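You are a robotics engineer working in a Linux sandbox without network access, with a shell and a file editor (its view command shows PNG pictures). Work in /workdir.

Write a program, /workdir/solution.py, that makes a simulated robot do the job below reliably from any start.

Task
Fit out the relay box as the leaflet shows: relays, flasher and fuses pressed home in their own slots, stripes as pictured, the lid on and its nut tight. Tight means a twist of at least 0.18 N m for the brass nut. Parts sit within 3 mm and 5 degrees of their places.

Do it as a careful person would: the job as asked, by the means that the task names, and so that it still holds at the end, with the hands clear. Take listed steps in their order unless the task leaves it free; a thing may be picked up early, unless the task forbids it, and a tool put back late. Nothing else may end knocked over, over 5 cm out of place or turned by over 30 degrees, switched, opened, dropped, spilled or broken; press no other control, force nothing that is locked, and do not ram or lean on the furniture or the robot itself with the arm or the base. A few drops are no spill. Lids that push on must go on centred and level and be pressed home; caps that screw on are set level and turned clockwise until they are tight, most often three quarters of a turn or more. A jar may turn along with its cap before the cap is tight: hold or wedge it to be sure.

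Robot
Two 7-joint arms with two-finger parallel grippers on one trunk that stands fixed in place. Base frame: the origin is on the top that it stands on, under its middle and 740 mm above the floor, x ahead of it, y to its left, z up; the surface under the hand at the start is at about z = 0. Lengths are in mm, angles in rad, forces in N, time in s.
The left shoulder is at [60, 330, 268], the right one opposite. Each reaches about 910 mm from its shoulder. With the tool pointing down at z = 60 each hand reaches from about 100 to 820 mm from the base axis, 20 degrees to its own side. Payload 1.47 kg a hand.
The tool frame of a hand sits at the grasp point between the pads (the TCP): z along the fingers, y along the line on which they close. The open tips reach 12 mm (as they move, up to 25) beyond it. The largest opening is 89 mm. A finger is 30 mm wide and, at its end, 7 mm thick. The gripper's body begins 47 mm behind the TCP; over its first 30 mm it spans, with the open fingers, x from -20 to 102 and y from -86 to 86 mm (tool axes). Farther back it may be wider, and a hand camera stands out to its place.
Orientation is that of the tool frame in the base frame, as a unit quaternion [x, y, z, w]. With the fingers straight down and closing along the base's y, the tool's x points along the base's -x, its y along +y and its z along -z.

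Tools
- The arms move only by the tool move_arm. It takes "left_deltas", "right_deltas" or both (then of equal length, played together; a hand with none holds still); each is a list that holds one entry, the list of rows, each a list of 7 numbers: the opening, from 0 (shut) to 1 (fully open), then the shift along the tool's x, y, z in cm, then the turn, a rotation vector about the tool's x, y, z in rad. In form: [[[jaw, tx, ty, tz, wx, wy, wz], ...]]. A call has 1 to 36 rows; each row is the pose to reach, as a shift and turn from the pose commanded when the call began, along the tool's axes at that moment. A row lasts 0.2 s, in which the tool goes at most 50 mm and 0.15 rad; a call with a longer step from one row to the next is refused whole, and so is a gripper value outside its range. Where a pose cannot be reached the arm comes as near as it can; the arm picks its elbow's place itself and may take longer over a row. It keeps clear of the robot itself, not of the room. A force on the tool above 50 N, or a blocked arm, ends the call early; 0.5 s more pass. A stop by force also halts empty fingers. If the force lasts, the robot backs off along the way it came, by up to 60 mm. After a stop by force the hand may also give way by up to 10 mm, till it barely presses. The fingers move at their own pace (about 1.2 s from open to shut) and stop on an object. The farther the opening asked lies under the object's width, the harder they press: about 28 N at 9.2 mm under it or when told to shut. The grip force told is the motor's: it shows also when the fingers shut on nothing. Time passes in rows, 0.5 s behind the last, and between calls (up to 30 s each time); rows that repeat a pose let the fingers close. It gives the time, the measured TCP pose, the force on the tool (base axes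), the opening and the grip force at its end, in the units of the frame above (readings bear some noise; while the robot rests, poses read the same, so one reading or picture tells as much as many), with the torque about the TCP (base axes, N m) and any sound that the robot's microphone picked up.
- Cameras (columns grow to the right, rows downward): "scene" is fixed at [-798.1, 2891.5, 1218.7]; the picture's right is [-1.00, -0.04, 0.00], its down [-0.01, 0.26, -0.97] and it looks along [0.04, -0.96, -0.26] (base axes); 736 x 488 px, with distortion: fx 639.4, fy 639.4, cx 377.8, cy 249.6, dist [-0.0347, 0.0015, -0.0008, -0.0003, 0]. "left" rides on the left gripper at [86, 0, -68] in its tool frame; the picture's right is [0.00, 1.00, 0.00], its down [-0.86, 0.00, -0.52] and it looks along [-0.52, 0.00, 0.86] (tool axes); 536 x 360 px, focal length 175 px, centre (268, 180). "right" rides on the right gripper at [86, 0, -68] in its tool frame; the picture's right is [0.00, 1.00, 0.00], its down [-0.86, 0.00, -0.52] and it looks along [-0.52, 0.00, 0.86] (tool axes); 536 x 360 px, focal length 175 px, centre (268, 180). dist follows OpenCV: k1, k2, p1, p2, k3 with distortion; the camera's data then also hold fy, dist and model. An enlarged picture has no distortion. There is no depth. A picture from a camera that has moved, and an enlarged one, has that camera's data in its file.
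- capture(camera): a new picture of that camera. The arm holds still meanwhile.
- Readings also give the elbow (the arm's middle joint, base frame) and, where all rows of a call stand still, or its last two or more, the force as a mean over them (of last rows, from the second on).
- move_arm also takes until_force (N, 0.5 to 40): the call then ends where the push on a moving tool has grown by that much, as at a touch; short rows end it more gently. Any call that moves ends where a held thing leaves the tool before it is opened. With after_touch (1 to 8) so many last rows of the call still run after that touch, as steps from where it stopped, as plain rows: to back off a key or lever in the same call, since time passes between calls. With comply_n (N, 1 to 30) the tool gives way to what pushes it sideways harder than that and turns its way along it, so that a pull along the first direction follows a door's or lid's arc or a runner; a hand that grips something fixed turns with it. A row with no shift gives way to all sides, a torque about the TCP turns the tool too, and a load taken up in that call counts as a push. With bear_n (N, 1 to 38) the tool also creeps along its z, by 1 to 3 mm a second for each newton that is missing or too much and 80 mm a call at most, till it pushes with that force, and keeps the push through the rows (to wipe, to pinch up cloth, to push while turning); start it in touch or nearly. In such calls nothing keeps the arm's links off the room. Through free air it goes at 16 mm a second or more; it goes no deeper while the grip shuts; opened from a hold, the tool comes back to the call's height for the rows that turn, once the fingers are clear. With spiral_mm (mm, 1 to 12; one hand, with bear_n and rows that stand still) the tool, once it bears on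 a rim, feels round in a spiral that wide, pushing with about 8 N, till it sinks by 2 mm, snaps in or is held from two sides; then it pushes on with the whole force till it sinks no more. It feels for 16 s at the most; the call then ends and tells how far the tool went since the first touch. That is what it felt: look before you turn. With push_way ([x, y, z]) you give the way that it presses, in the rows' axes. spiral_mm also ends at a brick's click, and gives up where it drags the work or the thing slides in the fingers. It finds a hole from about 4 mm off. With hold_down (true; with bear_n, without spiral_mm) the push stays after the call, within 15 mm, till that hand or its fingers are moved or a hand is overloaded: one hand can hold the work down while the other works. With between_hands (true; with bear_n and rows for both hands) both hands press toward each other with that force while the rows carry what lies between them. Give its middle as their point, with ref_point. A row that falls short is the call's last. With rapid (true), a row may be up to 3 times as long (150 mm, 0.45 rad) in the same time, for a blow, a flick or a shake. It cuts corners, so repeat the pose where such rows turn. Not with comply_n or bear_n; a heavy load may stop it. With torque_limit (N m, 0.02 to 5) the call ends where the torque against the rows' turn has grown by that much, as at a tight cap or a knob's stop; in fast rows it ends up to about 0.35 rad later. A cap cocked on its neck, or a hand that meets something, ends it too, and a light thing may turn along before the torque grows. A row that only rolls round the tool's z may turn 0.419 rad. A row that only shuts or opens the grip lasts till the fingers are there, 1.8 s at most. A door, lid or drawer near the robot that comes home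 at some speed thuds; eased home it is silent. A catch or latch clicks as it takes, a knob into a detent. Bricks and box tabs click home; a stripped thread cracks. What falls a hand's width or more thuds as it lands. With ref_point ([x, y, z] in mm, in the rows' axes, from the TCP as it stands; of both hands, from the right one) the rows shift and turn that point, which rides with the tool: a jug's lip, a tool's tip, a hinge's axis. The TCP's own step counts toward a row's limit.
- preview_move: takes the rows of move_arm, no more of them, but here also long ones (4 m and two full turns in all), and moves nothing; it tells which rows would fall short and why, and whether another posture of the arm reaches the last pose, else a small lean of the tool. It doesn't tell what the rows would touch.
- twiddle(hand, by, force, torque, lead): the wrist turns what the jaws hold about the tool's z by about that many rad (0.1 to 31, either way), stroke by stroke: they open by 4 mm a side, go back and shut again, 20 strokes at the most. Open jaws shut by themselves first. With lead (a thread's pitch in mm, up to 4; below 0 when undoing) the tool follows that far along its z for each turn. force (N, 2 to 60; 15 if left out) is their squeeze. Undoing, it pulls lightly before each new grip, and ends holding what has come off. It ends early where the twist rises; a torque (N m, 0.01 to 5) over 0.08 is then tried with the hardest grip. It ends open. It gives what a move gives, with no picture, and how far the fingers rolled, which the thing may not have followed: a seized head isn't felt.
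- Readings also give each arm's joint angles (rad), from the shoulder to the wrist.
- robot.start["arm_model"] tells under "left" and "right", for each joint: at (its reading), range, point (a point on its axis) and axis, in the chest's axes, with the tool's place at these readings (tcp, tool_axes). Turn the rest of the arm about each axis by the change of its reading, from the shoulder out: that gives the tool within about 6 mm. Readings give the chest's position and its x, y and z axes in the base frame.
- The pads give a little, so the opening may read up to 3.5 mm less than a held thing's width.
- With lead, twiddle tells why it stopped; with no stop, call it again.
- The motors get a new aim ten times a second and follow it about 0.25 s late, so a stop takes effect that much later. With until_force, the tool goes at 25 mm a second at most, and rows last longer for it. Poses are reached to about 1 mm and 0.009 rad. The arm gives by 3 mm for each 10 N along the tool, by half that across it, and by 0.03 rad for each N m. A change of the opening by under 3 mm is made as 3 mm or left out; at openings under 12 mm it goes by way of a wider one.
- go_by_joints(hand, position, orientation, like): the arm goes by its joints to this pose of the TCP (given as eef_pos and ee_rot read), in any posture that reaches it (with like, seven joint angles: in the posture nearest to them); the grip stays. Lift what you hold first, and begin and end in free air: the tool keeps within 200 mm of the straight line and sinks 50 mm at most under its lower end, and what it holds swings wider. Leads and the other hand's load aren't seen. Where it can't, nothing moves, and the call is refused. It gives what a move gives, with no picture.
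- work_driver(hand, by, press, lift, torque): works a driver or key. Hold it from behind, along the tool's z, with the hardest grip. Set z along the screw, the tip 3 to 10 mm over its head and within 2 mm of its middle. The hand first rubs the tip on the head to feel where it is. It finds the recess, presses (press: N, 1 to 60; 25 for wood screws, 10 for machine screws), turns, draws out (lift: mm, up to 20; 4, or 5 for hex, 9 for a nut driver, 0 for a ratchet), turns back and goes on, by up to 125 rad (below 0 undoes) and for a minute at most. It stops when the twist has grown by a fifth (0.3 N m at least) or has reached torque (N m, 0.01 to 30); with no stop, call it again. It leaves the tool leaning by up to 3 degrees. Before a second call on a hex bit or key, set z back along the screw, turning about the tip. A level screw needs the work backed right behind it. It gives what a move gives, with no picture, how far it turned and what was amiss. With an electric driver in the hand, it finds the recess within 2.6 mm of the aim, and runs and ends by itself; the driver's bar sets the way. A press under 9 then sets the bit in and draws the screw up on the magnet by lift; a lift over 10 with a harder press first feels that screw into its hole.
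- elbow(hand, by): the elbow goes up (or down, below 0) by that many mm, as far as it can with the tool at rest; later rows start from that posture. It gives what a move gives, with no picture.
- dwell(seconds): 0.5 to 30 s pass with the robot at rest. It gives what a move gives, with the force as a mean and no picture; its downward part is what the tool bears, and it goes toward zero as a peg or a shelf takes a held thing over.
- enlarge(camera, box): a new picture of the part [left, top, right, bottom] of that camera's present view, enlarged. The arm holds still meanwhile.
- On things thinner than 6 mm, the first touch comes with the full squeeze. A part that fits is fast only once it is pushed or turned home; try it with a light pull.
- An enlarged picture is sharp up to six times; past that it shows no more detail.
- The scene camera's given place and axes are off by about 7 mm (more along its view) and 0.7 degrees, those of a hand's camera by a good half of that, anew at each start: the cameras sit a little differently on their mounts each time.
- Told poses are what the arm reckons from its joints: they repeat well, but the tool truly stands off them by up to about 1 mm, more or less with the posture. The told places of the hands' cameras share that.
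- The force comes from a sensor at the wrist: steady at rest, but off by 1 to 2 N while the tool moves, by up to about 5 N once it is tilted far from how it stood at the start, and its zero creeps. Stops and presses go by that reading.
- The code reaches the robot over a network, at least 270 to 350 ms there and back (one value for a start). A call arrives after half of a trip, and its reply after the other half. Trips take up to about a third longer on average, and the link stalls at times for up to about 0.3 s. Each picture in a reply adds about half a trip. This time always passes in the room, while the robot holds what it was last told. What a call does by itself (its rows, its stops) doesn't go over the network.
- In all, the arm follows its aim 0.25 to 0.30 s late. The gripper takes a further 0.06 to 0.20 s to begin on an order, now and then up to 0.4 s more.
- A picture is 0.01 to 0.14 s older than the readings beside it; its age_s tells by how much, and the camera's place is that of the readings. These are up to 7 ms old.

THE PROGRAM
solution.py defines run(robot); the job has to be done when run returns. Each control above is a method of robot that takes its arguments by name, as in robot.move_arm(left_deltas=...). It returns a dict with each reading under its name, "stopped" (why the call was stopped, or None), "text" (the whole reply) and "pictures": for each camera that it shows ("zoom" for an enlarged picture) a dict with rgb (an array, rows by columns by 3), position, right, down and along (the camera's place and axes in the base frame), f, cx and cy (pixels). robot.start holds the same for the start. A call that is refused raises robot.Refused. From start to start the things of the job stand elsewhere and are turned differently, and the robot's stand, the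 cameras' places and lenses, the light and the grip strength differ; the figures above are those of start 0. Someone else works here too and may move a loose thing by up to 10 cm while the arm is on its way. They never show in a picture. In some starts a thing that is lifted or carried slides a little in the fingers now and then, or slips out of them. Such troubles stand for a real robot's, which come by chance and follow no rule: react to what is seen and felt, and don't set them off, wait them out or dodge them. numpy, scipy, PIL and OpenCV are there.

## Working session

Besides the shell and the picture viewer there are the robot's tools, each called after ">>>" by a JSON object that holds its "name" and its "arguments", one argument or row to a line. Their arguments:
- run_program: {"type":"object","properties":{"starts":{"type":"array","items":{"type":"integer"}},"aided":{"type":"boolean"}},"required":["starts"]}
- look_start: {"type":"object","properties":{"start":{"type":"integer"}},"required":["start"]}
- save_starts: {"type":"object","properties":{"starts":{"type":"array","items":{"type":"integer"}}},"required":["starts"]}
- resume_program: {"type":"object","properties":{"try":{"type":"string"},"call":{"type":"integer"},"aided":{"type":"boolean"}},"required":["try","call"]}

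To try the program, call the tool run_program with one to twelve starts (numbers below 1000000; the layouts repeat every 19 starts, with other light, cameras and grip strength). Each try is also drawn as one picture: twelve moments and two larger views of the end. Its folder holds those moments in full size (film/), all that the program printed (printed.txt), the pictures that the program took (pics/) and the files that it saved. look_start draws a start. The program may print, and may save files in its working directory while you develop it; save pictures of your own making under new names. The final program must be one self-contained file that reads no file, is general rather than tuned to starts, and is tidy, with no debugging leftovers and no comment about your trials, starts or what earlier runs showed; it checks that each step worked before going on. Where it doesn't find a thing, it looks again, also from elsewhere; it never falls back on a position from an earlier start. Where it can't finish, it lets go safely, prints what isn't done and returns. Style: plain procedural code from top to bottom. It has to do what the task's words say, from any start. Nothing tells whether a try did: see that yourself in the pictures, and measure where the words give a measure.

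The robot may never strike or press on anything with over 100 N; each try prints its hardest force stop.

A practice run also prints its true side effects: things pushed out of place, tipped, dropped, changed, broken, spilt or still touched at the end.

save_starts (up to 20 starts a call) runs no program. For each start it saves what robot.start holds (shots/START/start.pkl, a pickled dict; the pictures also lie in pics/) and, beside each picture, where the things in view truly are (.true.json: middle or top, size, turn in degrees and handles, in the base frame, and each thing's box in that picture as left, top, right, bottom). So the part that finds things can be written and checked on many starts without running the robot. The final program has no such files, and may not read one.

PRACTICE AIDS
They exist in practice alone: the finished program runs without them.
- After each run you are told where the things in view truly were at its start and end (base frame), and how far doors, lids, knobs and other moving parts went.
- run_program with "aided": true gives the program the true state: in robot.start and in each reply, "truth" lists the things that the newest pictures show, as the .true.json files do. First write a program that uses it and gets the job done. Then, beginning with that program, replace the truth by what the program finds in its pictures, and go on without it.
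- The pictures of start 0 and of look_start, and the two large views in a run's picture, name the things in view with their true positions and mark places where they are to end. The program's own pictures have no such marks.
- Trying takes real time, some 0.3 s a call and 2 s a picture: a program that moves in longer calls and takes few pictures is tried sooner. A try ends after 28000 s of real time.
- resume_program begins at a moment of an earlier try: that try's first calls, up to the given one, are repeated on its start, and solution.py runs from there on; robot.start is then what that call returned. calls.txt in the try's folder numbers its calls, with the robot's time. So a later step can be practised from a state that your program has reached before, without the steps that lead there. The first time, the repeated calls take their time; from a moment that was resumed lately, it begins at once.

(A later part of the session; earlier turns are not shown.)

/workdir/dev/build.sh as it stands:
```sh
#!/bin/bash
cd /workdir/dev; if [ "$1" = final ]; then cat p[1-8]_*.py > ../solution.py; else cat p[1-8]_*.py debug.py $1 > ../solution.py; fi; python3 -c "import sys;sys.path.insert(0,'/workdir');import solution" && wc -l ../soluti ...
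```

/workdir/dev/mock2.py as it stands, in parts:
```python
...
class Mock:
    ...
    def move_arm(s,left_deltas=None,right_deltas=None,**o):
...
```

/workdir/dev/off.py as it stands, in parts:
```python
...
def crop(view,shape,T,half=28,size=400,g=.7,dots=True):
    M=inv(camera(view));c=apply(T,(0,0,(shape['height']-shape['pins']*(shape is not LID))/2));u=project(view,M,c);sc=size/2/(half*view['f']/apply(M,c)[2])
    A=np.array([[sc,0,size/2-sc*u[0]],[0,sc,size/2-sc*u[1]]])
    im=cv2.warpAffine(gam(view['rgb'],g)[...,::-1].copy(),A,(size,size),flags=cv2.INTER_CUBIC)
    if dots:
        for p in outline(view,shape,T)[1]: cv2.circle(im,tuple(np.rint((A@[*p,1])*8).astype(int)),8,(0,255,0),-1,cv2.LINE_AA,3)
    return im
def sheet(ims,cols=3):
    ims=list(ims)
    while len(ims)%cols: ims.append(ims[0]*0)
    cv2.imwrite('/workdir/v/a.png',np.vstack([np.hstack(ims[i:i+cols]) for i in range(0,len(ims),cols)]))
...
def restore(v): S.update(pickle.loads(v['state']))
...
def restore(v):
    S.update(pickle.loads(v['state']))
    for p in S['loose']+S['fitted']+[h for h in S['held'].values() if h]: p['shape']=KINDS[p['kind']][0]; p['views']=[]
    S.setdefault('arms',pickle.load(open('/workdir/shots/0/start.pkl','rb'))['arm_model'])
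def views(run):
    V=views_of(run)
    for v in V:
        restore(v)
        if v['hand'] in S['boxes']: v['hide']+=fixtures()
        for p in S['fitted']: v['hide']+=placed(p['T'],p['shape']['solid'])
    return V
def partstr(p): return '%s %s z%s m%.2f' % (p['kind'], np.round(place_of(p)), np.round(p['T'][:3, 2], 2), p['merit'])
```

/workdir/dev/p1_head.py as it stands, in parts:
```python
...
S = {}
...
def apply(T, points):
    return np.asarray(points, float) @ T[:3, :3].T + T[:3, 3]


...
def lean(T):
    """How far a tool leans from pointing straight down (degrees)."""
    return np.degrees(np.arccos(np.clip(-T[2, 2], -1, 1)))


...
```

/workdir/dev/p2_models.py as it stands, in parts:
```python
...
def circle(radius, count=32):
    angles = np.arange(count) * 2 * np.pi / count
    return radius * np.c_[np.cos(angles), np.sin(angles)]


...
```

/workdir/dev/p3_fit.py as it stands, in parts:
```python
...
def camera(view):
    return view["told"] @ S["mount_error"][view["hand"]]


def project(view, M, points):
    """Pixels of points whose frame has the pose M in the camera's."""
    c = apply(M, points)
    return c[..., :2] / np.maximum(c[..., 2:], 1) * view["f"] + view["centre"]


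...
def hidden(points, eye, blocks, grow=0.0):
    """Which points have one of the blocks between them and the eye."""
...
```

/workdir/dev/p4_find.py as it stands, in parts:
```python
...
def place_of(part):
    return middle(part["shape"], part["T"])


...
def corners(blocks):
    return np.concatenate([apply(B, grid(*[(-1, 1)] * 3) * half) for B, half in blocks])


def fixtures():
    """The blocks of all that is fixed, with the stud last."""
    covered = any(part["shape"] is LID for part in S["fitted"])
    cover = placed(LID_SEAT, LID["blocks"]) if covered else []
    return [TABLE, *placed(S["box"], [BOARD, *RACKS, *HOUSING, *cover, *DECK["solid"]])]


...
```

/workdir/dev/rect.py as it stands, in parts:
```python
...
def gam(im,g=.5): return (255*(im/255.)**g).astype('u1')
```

>>> {"name": "run_program", "arguments": {
  "starts": [22,25,28,23,30,32],
  "aided": true
}}

```text
start 22: the program ran to its end; ended at 1235 s after 704 calls; force stops 1, the hardest at 50 N; side effects: none; picture: runs/020_start22/film.png
truly, at the start (base frame, mm): clear lid middle [358.0, -231.0, 43.0], turned 64.0 degrees; blade fuse middle [296.0, 296.0, 17.0], turned 59.0 degrees; blade fuse middle [428.0, 343.0, 17.0], turned -70.0 degrees; blade fuse middle [292.0, 358.0, 17.0], turned 88.0 degrees; blade fuse middle [420.0, 277.0, 17.0], turned -26.0 degrees; blade fuse middle [247.0, 160.0, 17.0], turned -131.0 degrees; blade fuse middle [237.0, 236.0, 35.0], turned -90.0 degrees; lamp relay middle [362.0, 375.0, 38.0], turned -90.0 degrees; lamp relay middle [362.0, 207.0, 38.0], turned 0.0 degrees; horn relay middle [362.0, 319.0, 38.0], turned -180.0 degrees; flasher can middle [362.0, 263.0, 41.0], turned -90.0 degrees; brass nut middle [167.0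, -32.0, 12.0], turned 24.0 degrees; wiring leaflet middle [567.0, 152.0, 133.0], turned -89.0 degrees; relay box middle [347.0, 50.0, 69.0], turned -90.0 degrees; wiring board middle [312.0, 50.0, 15.0], turned -90.0 degrees; ignition coil box middle [302.0, 525.0, 28.0], turned -84.0 degrees
truly, at the end (base frame, mm): clear lid middle [358.0, -231.0, 43.0], turned 64.0 degrees; blade fuse middle [326.0, 123.0, 63.0], turned 90.0 degrees; blade fuse middle [326.0, 94.0, 63.0], turned 90.0 degrees; blade fuse middle [326.0, 65.0, 63.0], turned 90.0 degrees; blade fuse middle [326.0, 36.0, 63.0], turned 90.0 degrees; blade fuse middle [248.0, 160.0, 17.0], turned -130.0 degrees; blade fuse middle [237.0, 236.0, 35.0], turned -90.0 degrees; lamp relay middle [377.0, 119.0, 66.0], turned -90.0 degrees; lamp relay middle [377.0, 73.0, 66.0], turned -90.0 degrees; horn relay middle [377.0, 27.0, 66.0], turned -91.0 degrees; flasher can middle [376.0, -19.0, 69.0], turned -90.0 degrees; brass nut middle [167.0, -32.0, 11.0], turned 21.0 degrees; ignition coil box middle [302.0, 525.0, 28.0], turned -84.0 degrees; red tape gun middle [315.0, -425.0, 29.0], turned 0.0 degrees; brake cylinder middle [202.0, 520.0, 23.0], turned -102.0 degrees
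orange fuse: the fingers missed the orange fuse
yellow fuse: the fingers missed the yellow fuse
yellow fuse: the fingers missed the yellow fuse
yellow fuse: the fingers missed the yellow fuse
yellow fuse: the fingers missed the yellow fuse
yellow fuse: the fingers missed the yellow fuse
yellow fuse: the fingers missed the yellow fuse
yellow fuse: there is no way to get at the yellow fuse
yellow fuse: there is no way to get at the yellow fuse
yellow fuse: there is no way to get at the yellow fuse
yellow fuse: there is no way to get at the yellow fuse
Stopped, as the yellow fuse could not be fitted. Not done: yellow fuse, red fuse, lid, nut.

start 25: the program ran to its end; ended at 1634 s after 836 calls; force stops 0; side effects: none; picture: runs/020_start25/film.png
truly, at the start (base frame, mm): clear lid middle [272.0, -341.0, 43.0], turned -80.0 degrees; blade fuse middle [266.0, 228.0, 17.0], turned 161.0 degrees; blade fuse middle [233.0, 288.0, 17.0], turned -59.0 degrees; blade fuse middle [188.0, -17.0, 17.0], turned 30.0 degrees; blade fuse middle [196.0, -84.0, 17.0], turned -95.0 degrees; blade fuse middle [270.0, 185.0, 17.0], turned -63.0 degrees; blade fuse middle [385.0, 232.0, 17.0], turned -15.0 degrees; lamp relay middle [312.0, 275.0, 38.0], turned -90.0 degrees; lamp relay middle [312.0, 107.0, 38.0], turned 0.0 degrees; horn relay middle [312.0, 219.0, 38.0], turned -180.0 degrees; flasher can middle [312.0, 163.0, 41.0], turned -90.0 degrees; wiring leaflet middle [522.0, -68.0, 133.0], turned -88.0 degrees; relay box middle [297.0, -50.0, 69.0], turned -90.0 degrees; wiring board middle [262.0, -50.0, 15.0], turned -90.0 degrees; ignition coil box middle [252.0, 425.0, 28.0], turned -84.0 degrees; disc sander plug middle [750.0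, 92.0, 200.0], turned 180.0 degrees
truly, at the end (base frame, mm): clear lid middle [298.0, -50.0, 80.0], turned -90.0 degrees; blade fuse middle [276.0, 22.0, 63.0], turned 90.0 degrees; blade fuse middle [276.0, -7.0, 63.0], turned -90.0 degrees; blade fuse middle [276.0, -94.0, 63.0], turned 90.0 degrees; blade fuse middle [276.0, -65.0, 63.0], turned -90.0 degrees; blade fuse middle [276.0, -36.0, 63.0], turned -90.0 degrees; blade fuse middle [276.0, -123.0, 63.0], turned 90.0 degrees; lamp relay middle [327.0, 19.0, 66.0], turned -90.0 degrees; lamp relay middle [327.0, -27.0, 66.0], turned -90.0 degrees; horn relay middle [327.0, -73.0, 66.0], turned -90.0 degrees; flasher can middle [327.0, -119.0, 69.0], turned -90.0 degrees; brass nut middle [298.0, -50.0, 118.0], turned -105.0 degrees; red tape gun middle [265.0, -525.0, 29.0], turned 0.0 degrees; ignition coil box middle [252.0, 425.0, 28.0], turned -84.0 degrees; brake cylinder middle [152.0, 420.0, 23.0], turned -102.0 degrees
The relay box is fitted out.

start 28: the program ran to its end; ended at 2265 s after 1221 calls; force stops 0; side effects: none; picture: runs/020_start28/film.png
truly, at the start (base frame, mm): clear lid middle [277.0, -331.0, 43.0], turned -4.0 degrees; blade fuse middle [199.0, -31.0, 17.0], turned 1.0 degrees; blade fuse middle [265.0, 286.0, 17.0], turned 70.0 degrees; blade fuse middle [287.0, 372.0, 17.0], turned 97.0 degrees; blade fuse middle [187.0, 294.0, 35.0], turned -90.0 degrees; blade fuse middle [248.0, 329.0, 17.0], turned -67.0 degrees; blade fuse middle [369.0, 361.0, 17.0], turned 72.0 degrees; lamp relay middle [312.0, 325.0, 38.0], turned -90.0 degrees; lamp relay middle [312.0, 157.0, 38.0], turned 0.0 degrees; horn relay middle [312.0, 269.0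, 38.0], turned 180.0 degrees; flasher can middle [312.0, 213.0, 41.0], turned -90.0 degrees; brass nut middle [113.0, 23.0, 13.0], turned -88.0 degrees; wiring leaflet middle [513.0, 4.0, 133.0], turned -91.0 degrees; disc sander plug middle [750.0, 142.0, 200.0], turned 180.0 degrees; relay box middle [297.0, 0.0, 69.0], turned -90.0 degrees; ignition coil box middle [252.0, 475.0, 28.0], turned -84.0 degrees
truly, at the end (base frame, mm): clear lid middle [299.0, 1.0, 80.0], turned 90.0 degrees; blade fuse middle [276.0, 72.0, 63.0], turned 90.0 degrees; blade fuse middle [276.0, 43.0, 63.0], turned -90.0 degrees; blade fuse middle [276.0, -44.0, 63.0], turned 90.0 degrees; blade fuse middle [276.0, -15.0, 63.0], turned -90.0 degrees; blade fuse middle [276.0, 14.0, 63.0], turned -90.0 degrees; blade fuse middle [276.0, -73.0, 63.0], turned -90.0 degrees; lamp relay middle [327.0, 69.0, 66.0], turned -91.0 degrees; lamp relay middle [327.0, 23.0, 66.0], turned -90.0 degrees; horn relay middle [327.0, -23.0, 66.0], turned -91.0 degrees; flasher can middle [327.0, -69.0, 69.0], turned -90.0 degrees; brass nut middle [336.0, -197.0, 26.0], turned 60.0 degrees; red tape gun middle [265.0, -475.0, 29.0], turned 0.0 degrees; ignition coil box middle [252.0, 475.0, 28.0], turned -84.0 degrees; brake cylinder middle [152.0, 470.0, 23.0], turned -102.0 degrees
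orange fuse: the fingers missed the orange fuse
blue fuse: the fingers missed the blue fuse
blue fuse: there is no way to get at the blue fuse
blue fuse: there is no way to get at the blue fuse
red fuse: the robot refused a call (row 1 steps farther than a row can; nothing moved)
nut: the nut slipped out of the fingers
nut: the nut slipped out of the fingers
nut: the right hand missed the nut
nut: the nut slipped out of the fingers
nut: the left hand missed the nut
nut: the left hand missed the nut
nut: the left hand missed the nut
nut: the left hand missed the nut
nut: the left hand missed the nut
nut: the left hand missed the nut
Stopped, as the nut could not be fitted. Not done: nut.

start 23: the program ran to its end; ended at 1645 s after 888 calls; force stops 0; side effects: none; picture: runs/020_start23/film.png
truly, at the start (base frame, mm): clear lid middle [320.0, -179.0, 43.0], turned -20.0 degrees; blade fuse middle [409.0, 381.0, 17.0], turned -123.0 degrees; blade fuse middle [409.0, 329.0, 17.0], turned -35.0 degrees; blade fuse middle [322.0, 423.0, 17.0], turned 88.0 degrees; blade fuse middle [247.0, 110.0, 17.0], turned 9.0 degrees; blade fuse middle [445.0, 362.0, 17.0], turned 17.0 degrees; blade fuse middle [299.0, 349.0, 17.0], turned 10.0 degrees; lamp relay middle [362.0, 375.0, 38.0], turned -90.0 degrees; lamp relay middle [362.0, 207.0, 38.0], turned 0.0 degrees; horn relay middle [362.0, 319.0, 38.0], turned -180.0 degrees; flasher can middle [362.0, 263.0, 41.0], turned -90.0 degrees; brass nut middle [184.0, 51.0, 20.0], turned -16.0 degrees; ignition coil box middle [302.0, 525.0, 28.0], turned -84.0 degrees; relay box middle [347.0, 50.0, 69.0], turned -90.0 degrees; brake cylinder middle [202.0, 520.0, 23.0], turned -102.0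 degrees; wiring board middle [312.0, 50.0, 15.0], turned -90.0 degrees
truly, at the end (base frame, mm): clear lid middle [349.0, 51.0, 80.0], turned 90.0 degrees; blade fuse middle [326.0, 123.0, 63.0], turned 90.0 degrees; blade fuse middle [326.0, 94.0, 63.0], turned 90.0 degrees; blade fuse middle [326.0, 7.0, 63.0], turned -90.0 degrees; blade fuse middle [326.0, 36.0, 63.0], turned 90.0 degrees; blade fuse middle [326.0, 65.0, 63.0], turned -90.0 degrees; blade fuse middle [326.0, -22.0, 63.0], turned 90.0 degrees; lamp relay middle [377.0, 119.0, 66.0], turned -90.0 degrees; lamp relay middle [377.0, 73.0, 66.0], turned -91.0 degrees; horn relay middle [377.0, 27.0, 66.0], turned -91.0 degrees; flasher can middle [377.0, -19.0, 69.0], turned -90.0 degrees; brass nut middle [348.0, 50.0, 119.0], turned -3.0 degrees; ignition coil box middle [302.0, 525.0, 28.0], turned -84.0 degrees; red tape gun middle [315.0, -425.0, 29.0], turned 0.0 degrees; brake cylinder middle [202.0, 520.0, 23.0], turned -102.0 degrees
The relay box is fitted out.

start 30: the program ran to its end; ended at 1442 s after 1104 calls; force stops 0; side effects: none; picture: runs/020_start30/film.png
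truly, at the start (base frame, mm): clear lid middle [307.0, -295.0, 43.0], turned -86.0 degrees; blade fuse middle [384.0, 200.0, 17.0], turned 22.0 degrees; blade fuse middle [374.0, 316.0, 17.0], turned 111.0 degrees; blade fuse middle [190.0, -93.0, 17.0], turned -6.0 degrees; blade fuse middle [258.0, 210.0, 17.0], turned -24.0 degrees; blade fuse middle [312.0, 316.0, 17.0], turned 91.0 degrees; blade fuse middle [199.0, 324.0, 17.0], turned 80.0 degrees; lamp relay middle [312.0, 275.0, 38.0], turned -90.0 degrees; lamp relay middle [312.0, 107.0, 38.0], turned 0.0 degrees; horn relay middle [312.0, 219.0, 38.0], turned -180.0 degrees; flasher can middle [312.0, 163.0, 41.0], turned -90.0 degrees; brass nut middle [129.0, -28.0, 20.0], turned 171.0 degrees; wiring leaflet middle [524.0, -16.0, 133.0], turned -89.0 degrees; relay box middle [297.0, -50.0, 69.0], turned -90.0 degrees; wiring board middle [262.0, -50.0, 15.0], turned -90.0 degrees; disc sander plug middle [750.0, 92.0, 200.0], turned 180.0 degrees
truly, at the end (base frame, mm): clear lid middle [307.0, -295.0, 43.0], turned -86.0 degrees; blade fuse middle [276.0, 22.0, 63.0], turned 90.0 degrees; blade fuse middle [276.0, -7.0, 63.0], turned 90.0 degrees; blade fuse middle [275.0, -94.0, 63.0], turned -90.0 degrees; blade fuse middle [276.0, -65.0, 63.0], turned 90.0 degrees; blade fuse middle [275.0, -36.0, 63.0], turned 90.0 degrees; blade fuse middle [200.0, 323.0, 17.0], turned 80.0 degrees; lamp relay middle [326.0, 19.0, 66.0], turned -90.0 degrees; lamp relay middle [326.0, -27.0, 66.0], turned -90.0 degrees; horn relay middle [326.0, -73.0, 66.0], turned -90.0 degrees; flasher can middle [326.0, -119.0, 69.0], turned -90.0 degrees; brass nut middle [129.0, -28.0, 20.0], turned 171.0 degrees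; red tape gun middle [265.0, -525.0, 29.0], turned 0.0 degrees; ignition coil box middle [252.0, 425.0, 28.0], turned -84.0 degrees; brake cylinder middle [152.0, 420.0, 23.0], turned -102.0 degrees
red fuse: the fingers missed the red fuse
red fuse: there is no way to get at the red fuse
red fuse: there is no way to get at the red fuse
red fuse: there is no way to get at the red fuse
red fuse: there is no way to get at the red fuse
red fuse: there is no way to get at the red fuse
red fuse: there is no way to get at the red fuse
red fuse: there is no way to get at the red fuse
red fuse: there is no way to get at the red fuse
red fuse: there is no way to get at the red fuse
Stopped, as the red fuse could not be fitted. Not done: red fuse, lid, nut.

start 32: the program ran to its end; ended at 1546 s after 851 calls; force stops 0; side effects: none; picture: runs/020_start32/film.png
truly, at the start (base frame, mm): clear lid middle [361.0, -322.0, 43.0], turned -82.0 degrees; blade fuse middle [433.0, 261.0, 17.0], turned -41.0 degrees; blade fuse middle [432.0, 305.0, 17.0], turned 59.0 degrees; blade fuse middle [249.0, -54.0, 17.0], turned -170.0 degrees; blade fuse middle [267.0, 324.0, 15.0], turned 90.0 degrees; blade fuse middle [285.0, 215.0, 17.0], turned -104.0 degrees; blade fuse middle [315.0, 311.0, 17.0], turned 58.0 degrees; lamp relay middle [362.0, 275.0, 38.0], turned -90.0 degrees; lamp relay middle [362.0, 107.0, 38.0], turned 0.0 degrees; horn relay middle [362.0, 219.0, 38.0], turned -180.0 degrees; flasher can middle [362.0, 163.0, 41.0], turned -90.0 degrees; brass nut middle [215.0, -98.0, 20.0], turned 95.0 degrees; relay box middle [347.0, -50.0, 69.0], turned -90.0 degrees; wiring leaflet middle [573.0, -67.0, 133.0], turned -89.0 degrees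; wiring board middle [312.0, -50.0, 15.0], turned -90.0 degrees; ignition coil box middle [302.0, 425.0, 28.0], turned -84.0 degrees
truly, at the end (base frame, mm): clear lid middle [349.0, -49.0, 80.0], turned -90.0 degrees; blade fuse middle [326.0, 23.0, 63.0], turned 90.0 degrees; blade fuse middle [326.0, -6.0, 63.0], turned 90.0 degrees; blade fuse middle [326.0, -93.0, 63.0], turned 90.0 degrees; blade fuse middle [326.0, -64.0, 63.0], turned 90.0 degrees; blade fuse middle [326.0, -35.0, 63.0], turned 90.0 degrees; blade fuse middle [326.0, -122.0, 63.0], turned 90.0 degrees; lamp relay middle [377.0, 19.0, 66.0], turned -90.0 degrees; lamp relay middle [377.0, -27.0, 66.0], turned -90.0 degrees; horn relay middle [377.0, -73.0, 66.0], turned -90.0 degrees; flasher can middle [377.0, -119.0, 69.0], turned -90.0 degrees; brass nut middle [348.0, -50.0, 119.0], turned 70.0 degrees; red tape gun middle [315.0, -525.0, 29.0], turned 0.0 degrees; ignition coil box middle [302.0, 425.0, 28.0], turned -84.0 degrees; brake cylinder middle [202.0, 420.0, 23.0], turned -102.0 degrees
orange fuse: the fingers missed the orange fuse
The relay box is fitted out.
```

```bash
cd /workdir; for r in 22 28 30 32; do echo == $r; grep -B4 'fingers missed' runs/020_start$r/notes.txt | grep -v -e '^--' -e 'pic ' | sed -e 's/  */ /g' -e 's/ q [-0-9. ]*/ /' -e 's/the force on the tool changed.*//' | cut -c1-170 | head -24; done
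```

```text
== 22
[545 #322] mv19 l [424.4 332.5 37.4] l0 c73 F [0.3, 0.0, 0.5] w 33.7 g 0.0 {'until_force': 6}
[547 #323] mv1 l [424.4 332.4 37.4] l0 c73 F [0.2, -0.3, 0.7] w 0.0 g 23.0 
[549 #324] mv1 l [424.5 332.4 37.4] l0 c73 F [0.1, 0.0, 0.3] w 34.1 g 0.2 
[549 #324] *TROUBLE in pick_up the fingers missed the orange fuse
[1017 #589] mv19 l [249.5 154.9 42.4] l0 c111 F [-0.6, 0.2, 1.5] w 37.6 g 0.0 {'until_force': 6} stopped in row 18 (left hand): 
[1018 #590] mv1 l [249.7 154.8 43.2] l0 c111 F [-0.3, -0.5, 0.1] w 37.6 g 0.1 
[1019 #591] mv1 l [249.7 154.9 43.1] l0 c111 F [-0.1, -0.5, 0.1] w 37.6 g 0.0 
[1019 #591] *TROUBLE in pick_up the fingers missed the yellow fuse
[1042 #603] mv19 l [249.6 156.1 42.5] l0 c111 F [-0.8, 0.3, 1.3] w 36.7 g 0.0 {'until_force': 6} stopped in row 18 (left hand): 
[1044 #604] mv1 l [249.2 155.9 43.3] l0 c111 F [-0.2, -0.2, 0.1] w 36.7 g 0.0 
[1045 #605] mv1 l [249.2 156. 43.2] l0 c111 F [-0.3, -0.3, 0.1] w 36.7 g 0.1 
[1045 #605] *TROUBLE in pick_up the fingers missed the yellow fuse
[1072 #620] mv20 l [248.7 155.8 42.5] l0 c111 F [-0.3, -0.7, 1.0] w 37.2 g 0.2 {'until_force': 6} stops so far: 1, the hardest at 50 N stopped in row 18 (left hand): the 
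[1073 #621] mv1 l [248.7 155.7 42.6] l0 c111 F [-0.2, -0.4, 0.9] w 37.2 g 0.0 stops so far: 1, the hardest at 50 N
[1075 #622] mv1 l [248.7 155.8 42.6] l0 c111 F [-0.3, -0.4, 0.8] w 37.2 g 0.2 stops so far: 1, the hardest at 50 N
[1075 #622] *TROUBLE in pick_up the fingers missed the yellow fuse
[1104 #636] mv19 l [249.5 155.4 45.9] l15 c112 F [-0.6, 0.5, 0.6] w 36.7 g 0.0 {'until_force': 6} stops so far: 1, the hardest at 50 N stopped in row 17 (left hand): 
[1106 #637] mv1 l [249.5 155.4 45.9] l15 c112 F [-0.6, 0.1, 0.5] w 36.7 g 0.0 stops so far: 1, the hardest at 50 N
[1107 #638] mv1 l [249.5 155.4 45.9] l15 c112 F [-0.2, 0.3, 0.4] w 37.2 g 0.1 stops so far: 1, the hardest at 50 N
[1107 #638] *TROUBLE in pick_up the fingers missed the yellow fuse
[1140 #653] mv19 l [249.6 155.5 42.6] l0 c111 F [-0.3, -0.6, 0.8] w 37.2 g 0.1 {'until_force': 6} stops so far: 1, the hardest at 50 N stopped in row 17 (left hand): 
[1141 #654] mv1 l [249.6 155.6 43.4] l0 c111 F [0.0, -0.6, 0.0] w 37.2 g 0.1 stops so far: 1, the hardest at 50 N
[1142 #655] mv1 l [249.7 155.5 43.5] l0 c111 F [-0.1, -0.6, 0.2] w 37.2 g 0.1 stops so far: 1, the hardest at 50 N
[1142 #655] *TROUBLE in pick_up the fingers missed the yellow fuse
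== 28
[564 #325] mv19 l [268. 285.7 54.8] l0 c-167 F [-1.3, 0.5, 1.7] w 43.3 g 0.0 {'until_force': 6} stopped in row 14 (left hand): 
[566 #326] mv1 l [267.8 286. 55.5] l0 c-167 F [-0.3, -0.2, -0.1] w 43.3 g 0.0 
[567 #327] mv1 l [267.9 285.9 55.6] l0 c-167 F [-0.3, -0.3, -0.1] w 43.3 g 0.0 
[567 #327] *TROUBLE in pick_up the fingers missed the orange fuse
[929 #531] mv19 r [156. -64.9 37.7] l4 c-90 F [0.0, 0.2, 0.7] w 37.6 g 0.0 {'until_force': 6} stopped in row 19 (right hand): 
[930 #532] mv1 r [156. -64.4 38.5] l4 c-90 F [0.1, 0.1, 0.2] w 37.6 g 0.0 
[932 #533] mv1 r [156. -64.3 38.5] l4 c-90 F [0.2, 0.2, 0.3] w 0.0 g 22.4 
[934 #534] mv1 r [156. -64.3 38.4] l4 c-90 F [0.1, 0.1, 0.2] w 38.0 g 0.0 
[934 #534] *TROUBLE in pick_up the fingers missed the blue fuse
== 30
[1176 #692] mv2 r [203. 333.5 91.5] l0 c-107 F [0.0, -0.9, -0.3] w 38.0 g 0.2 
[1180 #694] mv19 r [203.3 333.4 50.4] l0 c-107 F [0.0, -0.9, -0.5] w 38.0 g 0.0 {'until_force': 6} right hand out of reach, approached as far as the arm can: row 14 (row 
[1181 #695] mv1 r [203.3 333.5 50.6] l0 c-107 F [-0.1, -1.0, -0.6] w 38.0 g 0.1 
[1181 #695] *TROUBLE in pick_up the fingers missed the red fuse
== 32
[554 #332] mv19 l [432.4 317.1 38. ] l0 c-89 F [-0.1, -0.4, -0.2] w 37.6 g 0.0 {'until_force': 6}
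[556 #333] mv1 l [433.3 317.2 38. ] l0 c-89 F [-0.1, -0.3, -0.2] w 0.0 g 22.7 
[558 #334] mv1 l [433.2 317.2 37.9] l0 c-89 F [-0.2, -0.2, -0.2] w 38.0 g 0.0 
[558 #334] *TROUBLE in pick_up the fingers missed the orange fuse
```

```bash
cd /workdir && cat > dev/t16.py <<'E'
# pictures of the missed picks: RUN:PIC ...
exec(open('/workdir/dev/off.py').read())
def toolstr(T): return '%s l%.0f c%.0f' % (np.round(T[:3, 3], 1), lean(T), np.degrees(np.arctan2(-T[1, 0], -T[0, 0])))
ims=[]
for a in sys.argv[1:]:
    run,k,kind=a.split(':');k=int(k);V=views(run);v=V[k];restore(v)
    c=v['tcp'][v['hand']][:3,3]
    part=min([p for p in S['loose'] if kind in p['kind']],key=lambda p:norm((place_of(p)-c)[:2]))
    tr=min(v['truth'],key=lambda t:norm(t['centre']-place_of(part)))
    print(a,partstr(part),'centre',apply(part['T'],(0,0,4.45)),'true',tr['centre'],tr.get('turn'),tr.get('size'),'tool',toolstr(v['tcp'][v['hand']]))
    for j in (k-2,k-1,k,k+1): ims.append(crop(V[j],part['shape'],part['T'],45,300))
sheet(ims,4)
E
for r in 22 28 32; do grep -B7 'fingers missed' runs/020_start$r/notes.txt | grep 'pic ' | head -3; done
```

```text
[540 #321] pic 70 l pick_up
[1012 #588] pic 120 l pick_up
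[1037 #602] pic 123 l pick_up
[560 #324] pic 70 l pick_up
[923 #530] pic 108 r pick_up
[548 #331] pic 70 l pick_up
```

```bash
cd /workdir && python3 dev/t16.py 020_start22:70:orange 020_start32:70:orange 020_start28:108:blue 020_start28:70:orange
```

```text
020_start22:70:orange orange fuse [430. 349.  16.] z[0.3  0.95 0.  ] m0.97 centre [427.68 343.32  16.5 ] true [428.0, 343.0, 17.0] None [9.0, 29.0, 34.0] tool [425.3 330.2  91.7] l0 c73
020_start32:70:orange orange fuse [433. 299.  17.] z[ 0.01 -1.    0.  ] m0.92 centre [432.75 304.89  16.51] true [432.0, 305.0, 17.0] None [9.0, 29.0, 34.0] tool [432.  317.   93.6] l0 c-89
020_start28:108:blue blue fuse [156. -48.  14.] z[-0.    1.   -0.07] m0.84 centre [155.82 -54.48  14.81] true [157.0, -54.0, 17.0] None [9.0, 29.0, 34.0] tool [156.3 -60.7  92.2] l4 c-90
020_start28:70:orange orange fuse [267. 279.  16.] z[ 0.23 -0.97 -0.  ] m0.90 centre [265.74 285.33  16.47] true [265.0, 286.0, 17.0] None [9.0, 29.0, 34.0] tool [268.1 285.6  92.7] l0 c-167
```

View /workdir/v/a.png

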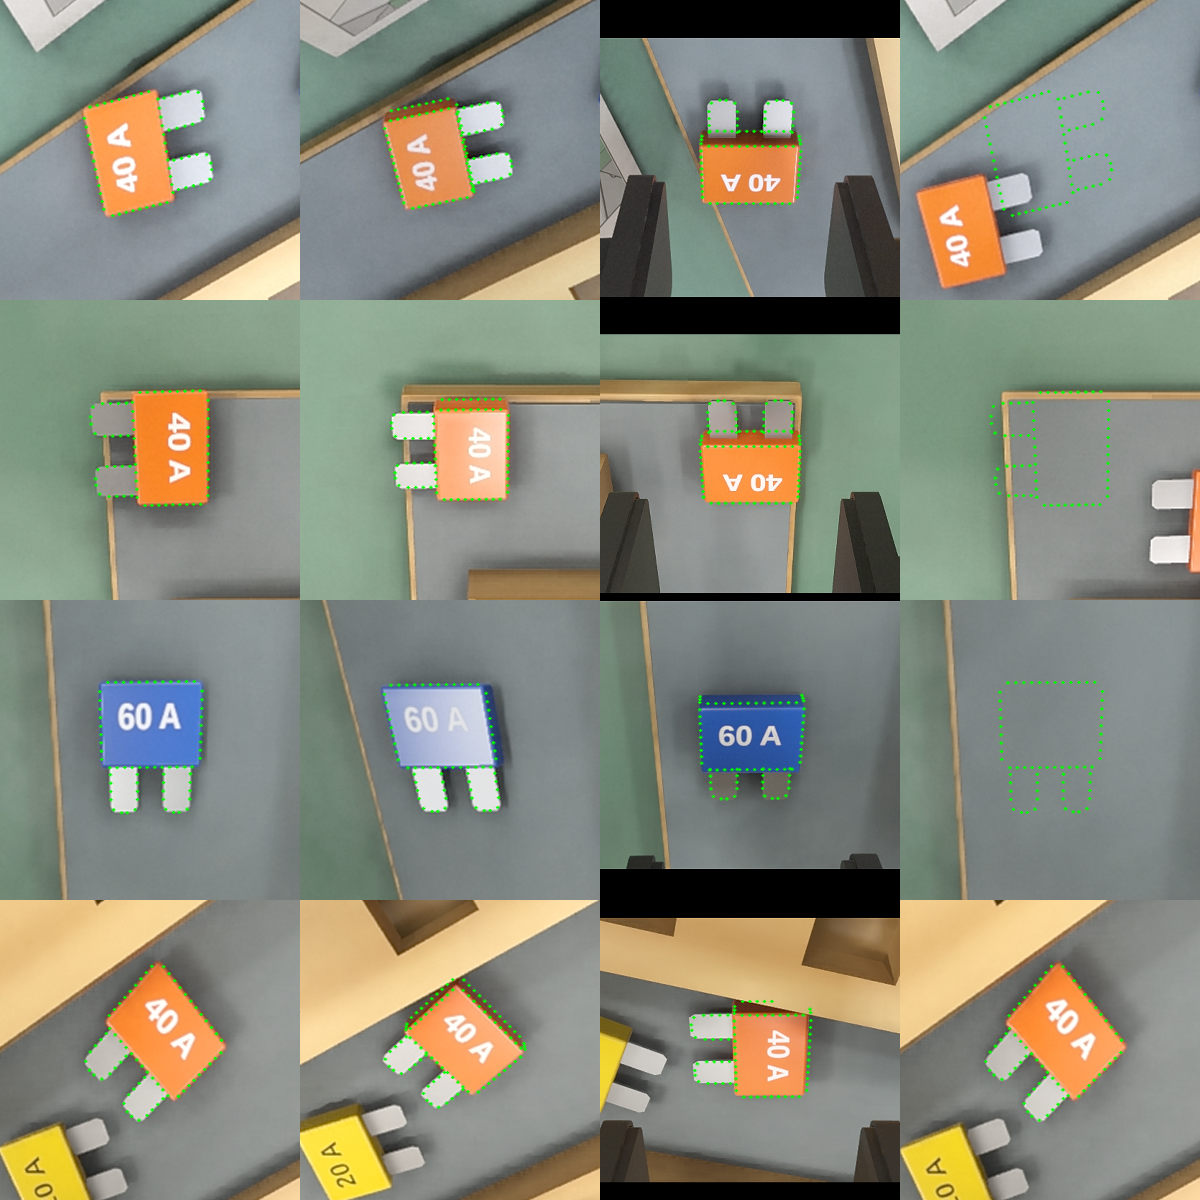

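```bash
cd /workdir && cat > dev/t17.py <<'E'
# fuse picks across the width: how much of the body the pads covered, and the outcome
import sys,glob,re,numpy as np
rows=[]
for f in sorted(sum([glob.glob('/workdir/runs/%s_*/notes.txt'%a) for a in sys.argv[1:]],[])):
    L=open(f).read().split('\n');ex=None
    arr=lambda s:np.array(s.split(),float)
    for i,l in enumerate(L):
        m=re.search(r'\*examine .* -> (\w+) fuse \[(.*?)\] z\[(.*?)\]',l)
        if m: ex=(m[1],arr(m[2]),arr(m[3]))
        elif '*examine' in l: ex=None
        m=re.search(r'mv1 (\w) \[(.*?)\] l(\d+) c(\S+) F \[(.*?)\] w (\S+) g (\S+)',l)
        if m and ex and float(m[7])>15:
            w=float(m[6]);p=arr(m[2]);w0=re.search(r' w (\S+) g',L[i-1])
            if abs(ex[2][2])<.3 and int(m[3])<8 and (w<1 or 26<w<32):
                off=(p-ex[1])[:2]@ex[2][:2]
                rows.append((round(10.8+off+15,1),p[2],w,w0 and w0[1],m[1],f.split('/')[3],ex[0],m[5]))
            ex=None
for r in sorted(rows): print(*r)
E
python3 dev/t17.py 017 019 020 | awk '{print $1,$2,$3,$4,$5,$6}' | sed 's/_start/:/' | column -c 200
```

```text
bash: column: command not found
```

```bash
cd /workdir && python3 dev/t17.py 017 019 020 | awk '{print $1,$2,$3,$5,$6}' | sed 's/_start/:/' | paste - - - - -
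```

```text
6.1 37.3 29.1 l 017:25	6.6 38.0 29.2 r 017:28	6.8 37.3 29.2 r 020:28	6.9 37.8 29.2 l 017:19	6.9 37.9 29.3 l 017:24
7.0 37.7 29.3 l 020:22	7.1 37.8 29.1 l 017:29	7.2 38.0 29.1 l 017:29	7.3 37.4 29.0 l 020:30	7.3 37.4 29.3 l 017:22
7.3 37.6 29.2 l 020:28	7.3 37.9 29.2 r 017:19	7.3 38.2 29.1 r 017:25	7.4 37.6 29.1 r 020:25	7.4 37.9 29.1 l 020:25
7.4 38.1 29.1 l 017:29	7.4 38.5 29.2 l 017:28	7.5 37.7 29.2 l 020:32	7.6 37.2 29.1 l 017:25	7.6 38.0 0.0 l 020:32
7.6 38.1 29.1 r 020:25	7.7 37.0 29.1 r 017:29	7.7 37.2 29.2 l 017:19	7.7 37.5 29.3 l 017:24	7.7 37.6 29.3 l 017:22
7.7 37.7 29.1 l 017:29	7.7 37.8 29.2 l 020:23	7.7 37.9 29.3 r 019:20	7.7 38.0 29.3 r 019:20	7.7 38.2 29.2 r 020:23
7.8 37.3 29.2 l 020:32	7.8 37.6 29.2 r 020:28	7.8 37.8 29.1 r 020:25	7.8 37.8 29.2 r 020:28	7.8 38.2 29.1 l 020:25
7.9 37.3 29.3 l 020:22	7.9 37.4 29.2 r 017:28	7.9 37.6 29.1 l 017:29	8.0 37.2 29.3 l 017:22	8.0 37.5 29.0 r 020:30
8.0 37.8 29.3 l 017:22	8.0 37.9 29.2 r 017:28	8.0 38.0 29.3 l 020:22	8.0 38.3 29.3 l 017:24	8.1 38.3 29.0 l 020:30
8.1 38.5 29.1 l 017:25	8.2 25.8 29.3 l 017:24	8.2 37.1 29.2 l 020:23	8.2 37.6 29.2 r 020:28	8.2 37.9 29.2 l 017:28
8.2 38.2 29.2 r 020:23	8.3 37.4 0.0 l 020:22	8.3 37.6 29.1 l 020:25	8.4 37.3 29.2 l 020:32	8.4 37.7 29.2 r 020:28
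8.4 37.9 29.3 l 017:24	8.5 37.7 29.2 l 020:32	8.5 37.7 29.2 l 017:28	8.5 37.9 29.3 l 020:22	8.5 38.0 29.2 l 020:32
8.5 38.2 29.1 r 017:25	8.7 37.0 29.2 l 020:23	8.8 37.7 29.2 l 020:32	9.0 36.9 29.2 l 020:23	9.1 38.0 29.2 l 017:19
9.5 38.5 0.0 r 020:28	9.7 38.2 29.3 l 017:24	9.8 37.4 29.2 l 017:19	10.4 37.2 29.0 l 020:30	10.5 36.9 29.1 r 017:25
10.9 37.6 29.0 l 020:30	11.5 37.5 29.2 l 020:28	13.0 37.7 29.3 l 019:20	14.2 37.6 29.2 l 017:19	15.4 37.1 29.0 l 020:30
16.0 37.8 29.2 l 020:23	16.2 37.1 29.1 l 017:29	18.4 38.1 29.2 l 020:32	18.7 37.5 29.0 l 020:30	20.0 37.7 29.2 l 017:28
22.2 38.0 29.2 l 020:28	26.3 37.7 29.3 l 017:24	31.4 37.3 29.2 l 020:23	32.1 37.7 29.2 l 020:23	32.6 37.2 29.3 l 020:22
33.6 38.0 29.2 l 020:32	34.6 37.8 29.0 l 020:30	34.8 38.1 29.2 l 017:28	35.9 37.7 29.3 l 017:22	43.6 37.8 29.3 l 019:20
44.5 37.7 29.3 l 020:22	54.1 37.1 29.2 l 020:23			
```

```bash
cd /workdir && sed -n 328,336p runs/020_start32/calls.txt | cut -c1-200; cat > dev/x6.py <<'E'

def run(robot):
    import cv2
    def shot(name):
        p = robot.enlarge(camera="left", box=[188, 130, 348, 240])["pictures"]["zoom"]
        cv2.imwrite(name + ".png", p["rgb"][..., ::-1])
    shot("a0")
    for k, w in enumerate((33, 30, 27, 23, 0)):
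        r = robot.move_arm(left_deltas=[[[w / 88.9, 0, 0, 0, 0, 0, 0]]])
        print(w, r["left_grip_width"], r["left_gripper_force"], r["left_force"], r["left_eef_pos"])
        shot("a%d" % (k + 1))
E
dev/build.sh x6.py
```

```text
328 541.1 s enlarge
329 544.6 s preview_move
330 548.3 s move_arm
331 548.6 s enlarge
332 553.6 s move_arm
333 556.0 s move_arm
334 557.7 s move_arm
335 559.0 s move_arm
336 559.3 s preview_move
1854 ../solution.py
```

>>> {"name": "resume_program", "arguments": {
  "try": "020_start32",
  "call": 332,
  "aided": true
}}

```text
start 32: the program ran to its end; ended at 565 s after 11 calls; force stops 0; side effects: none; picture: runs/021_start32/film.png
truly, at the start (base frame, mm): clear lid middle [361.0, -322.0, 43.0], turned -82.0 degrees; blade fuse middle [433.0, 261.0, 17.0], turned -41.0 degrees; blade fuse middle [432.0, 305.0, 17.0], turned 59.0 degrees; blade fuse middle [249.0, -54.0, 17.0], turned -170.0 degrees; blade fuse middle [267.0, 324.0, 15.0], turned 90.0 degrees; blade fuse middle [285.0, 215.0, 17.0], turned -104.0 degrees; blade fuse middle [315.0, 311.0, 17.0], turned 58.0 degrees; lamp relay middle [362.0, 275.0, 38.0], turned -90.0 degrees; lamp relay middle [362.0, 107.0, 38.0], turned 0.0 degrees; horn relay middle [362.0, 219.0, 38.0], turned -180.0 degrees; flasher can middle [362.0, 163.0, 41.0], turned -90.0 degrees; brass nut middle [215.0, -98.0, 20.0], turned 95.0 degrees; relay box middle [347.0, -50.0, 69.0], turned -90.0 degrees; wiring leaflet middle [573.0, -67.0, 133.0], turned -89.0 degrees; wiring board middle [312.0, -50.0, 15.0], turned -90.0 degrees; ignition coil box middle [302.0, 425.0, 28.0], turned -84.0 degrees
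truly, at the end (base frame, mm): clear lid middle [361.0, -322.0, 43.0], turned -82.0 degrees; blade fuse middle [326.0, 22.0, 63.0], turned 90.0 degrees; blade fuse middle [413.0, 257.0, 17.0], turned 55.0 degrees; blade fuse middle [249.0, -54.0, 17.0], turned -167.0 degrees; blade fuse middle [267.0, 325.0, 14.0], turned 90.0 degrees; blade fuse middle [285.0, 214.0, 17.0], turned -104.0 degrees; blade fuse middle [315.0, 311.0, 17.0], turned 58.0 degrees; lamp relay middle [376.0, 19.0, 66.0], turned -90.0 degrees; lamp relay middle [377.0, -27.0, 66.0], turned -90.0 degrees; horn relay middle [377.0, -73.0, 66.0], turned -90.0 degrees; flasher can middle [376.0, -119.0, 69.0], turned -90.0 degrees; brass nut middle [215.0, -98.0, 20.0], turned 95.0 degrees; ignition coil box middle [302.0, 425.0, 28.0], turned -84.0 degrees; brake cylinder middle [202.0, 420.0, 23.0], turned -102.0 degrees; red tape gun middle [315.0, -525.0, 29.0], turned 0.0 degrees; wiring board middle [312.0, -50.0, 15.0], turned -90.0 degrees
33 32.8 0.1 [-0.1, -0.3, -0.4] [433.4, 317.1, 38.0]
30 29.6 0.2 [-0.2, -0.3, -0.3] [433.3, 317.1, 37.8]
27 26.9 0.1 [-0.2, -0.3, -0.5] [433.3, 317.1, 37.8]
23 22.9 0.0 [0.0, -0.4, -0.6] [433.3, 317.1, 37.8]
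0 0.0 22.6 [0.2, -0.3, -0.3] [433.3, 317.1, 37.7]
```

```bash
cd /workdir && python3 -c "
import cv2,numpy as np
I=[cv2.imread('runs/021_start32/a%d.png'%k) for k in range(6)]
cv2.imwrite('v/a.png',np.vstack([np.hstack(I[:3]),np.hstack(I[3:])]))"
```

```text
(no output)
```

View /workdir/v/a.png

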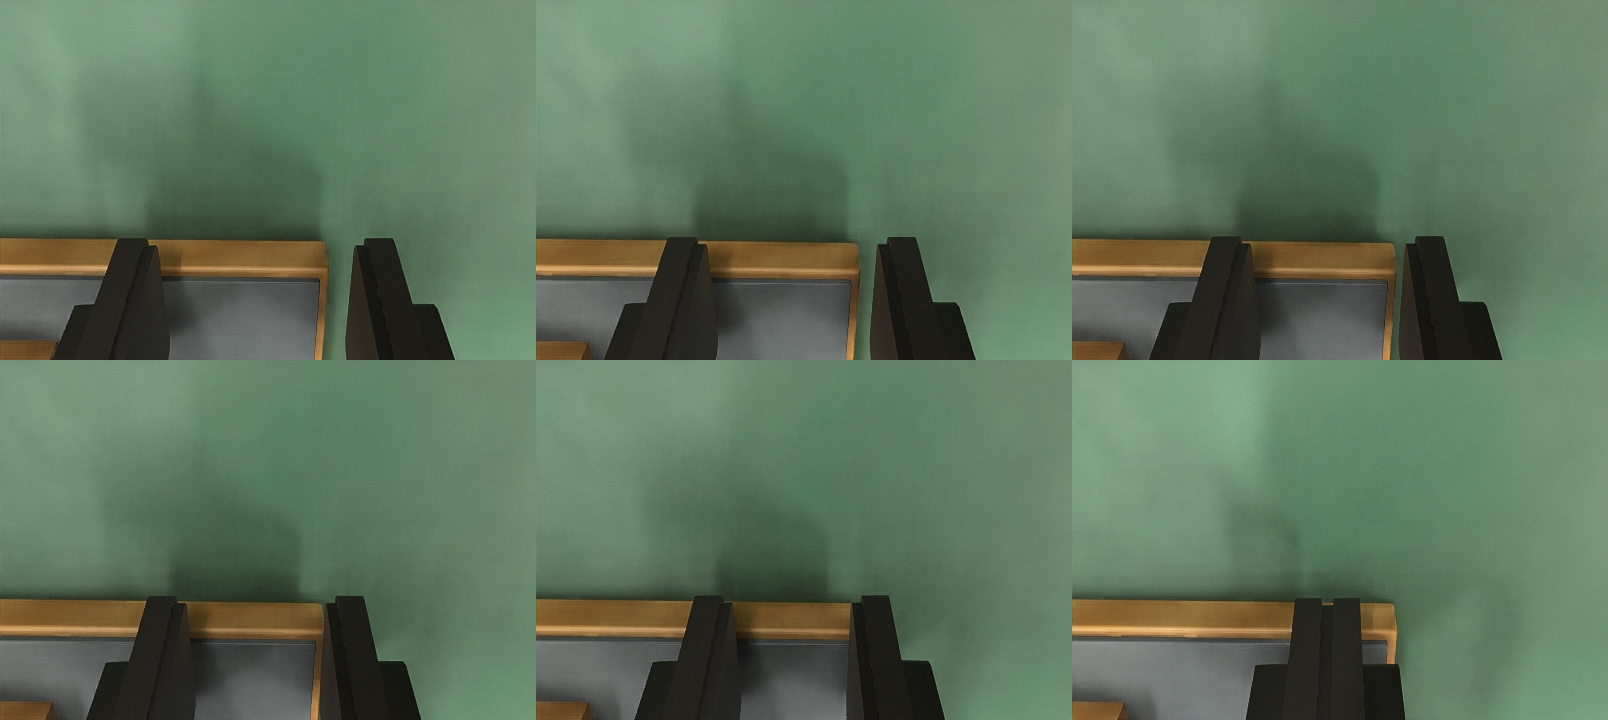

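```bash
cd /workdir; cat > dev/t18.py <<'E'
exec(open('/workdir/dev/off.py').read())
V=views(sys.argv[1]); ims=[]
P=np.array(eval(sys.argv[3]),float); half=float(sys.argv[4])
for k in eval(sys.argv[2]):
    v=V[k];restore(v);M=inv(camera(v));u=project(v,M,P);size=520;sc=size/2/(half*v['f']/apply(M,P)[2])
    A=np.array([[sc,0,size/2-sc*u[0]],[0,sc,size/2-sc*u[1]]])
    im=cv2.warpAffine(gam(v['rgb'],.6)[...,::-1].copy(),A,(size,size),flags=cv2.INTER_CUBIC)
    for B,h in fixtures()[1:]:
        C=corners([(B,h)])
        for i in range(8):
            for j in (1,2,4):
                if not i&j:
                    pts=C[i]+np.linspace(0,1,int(norm(C[i|j]-C[i])/2)+2)[:,None]*(C[i|j]-C[i])
                    pts=pts[~hidden(pts,camera(v)[:3,3],fixtures(),-0.3)]
                    for p in project(v,M,pts): cv2.circle(im,tuple(np.rint((A@[*p,1])*8).astype(int).clip(-9999,9999)),8,(0,255,0),-1,cv2.LINE_AA,3)
    ims.append(im)
sheet(ims,3)
E
python3 dev/t18.py 020_start22 "(118,119,120)" "(268,160,22)" 45
```

```text
(no output)
```

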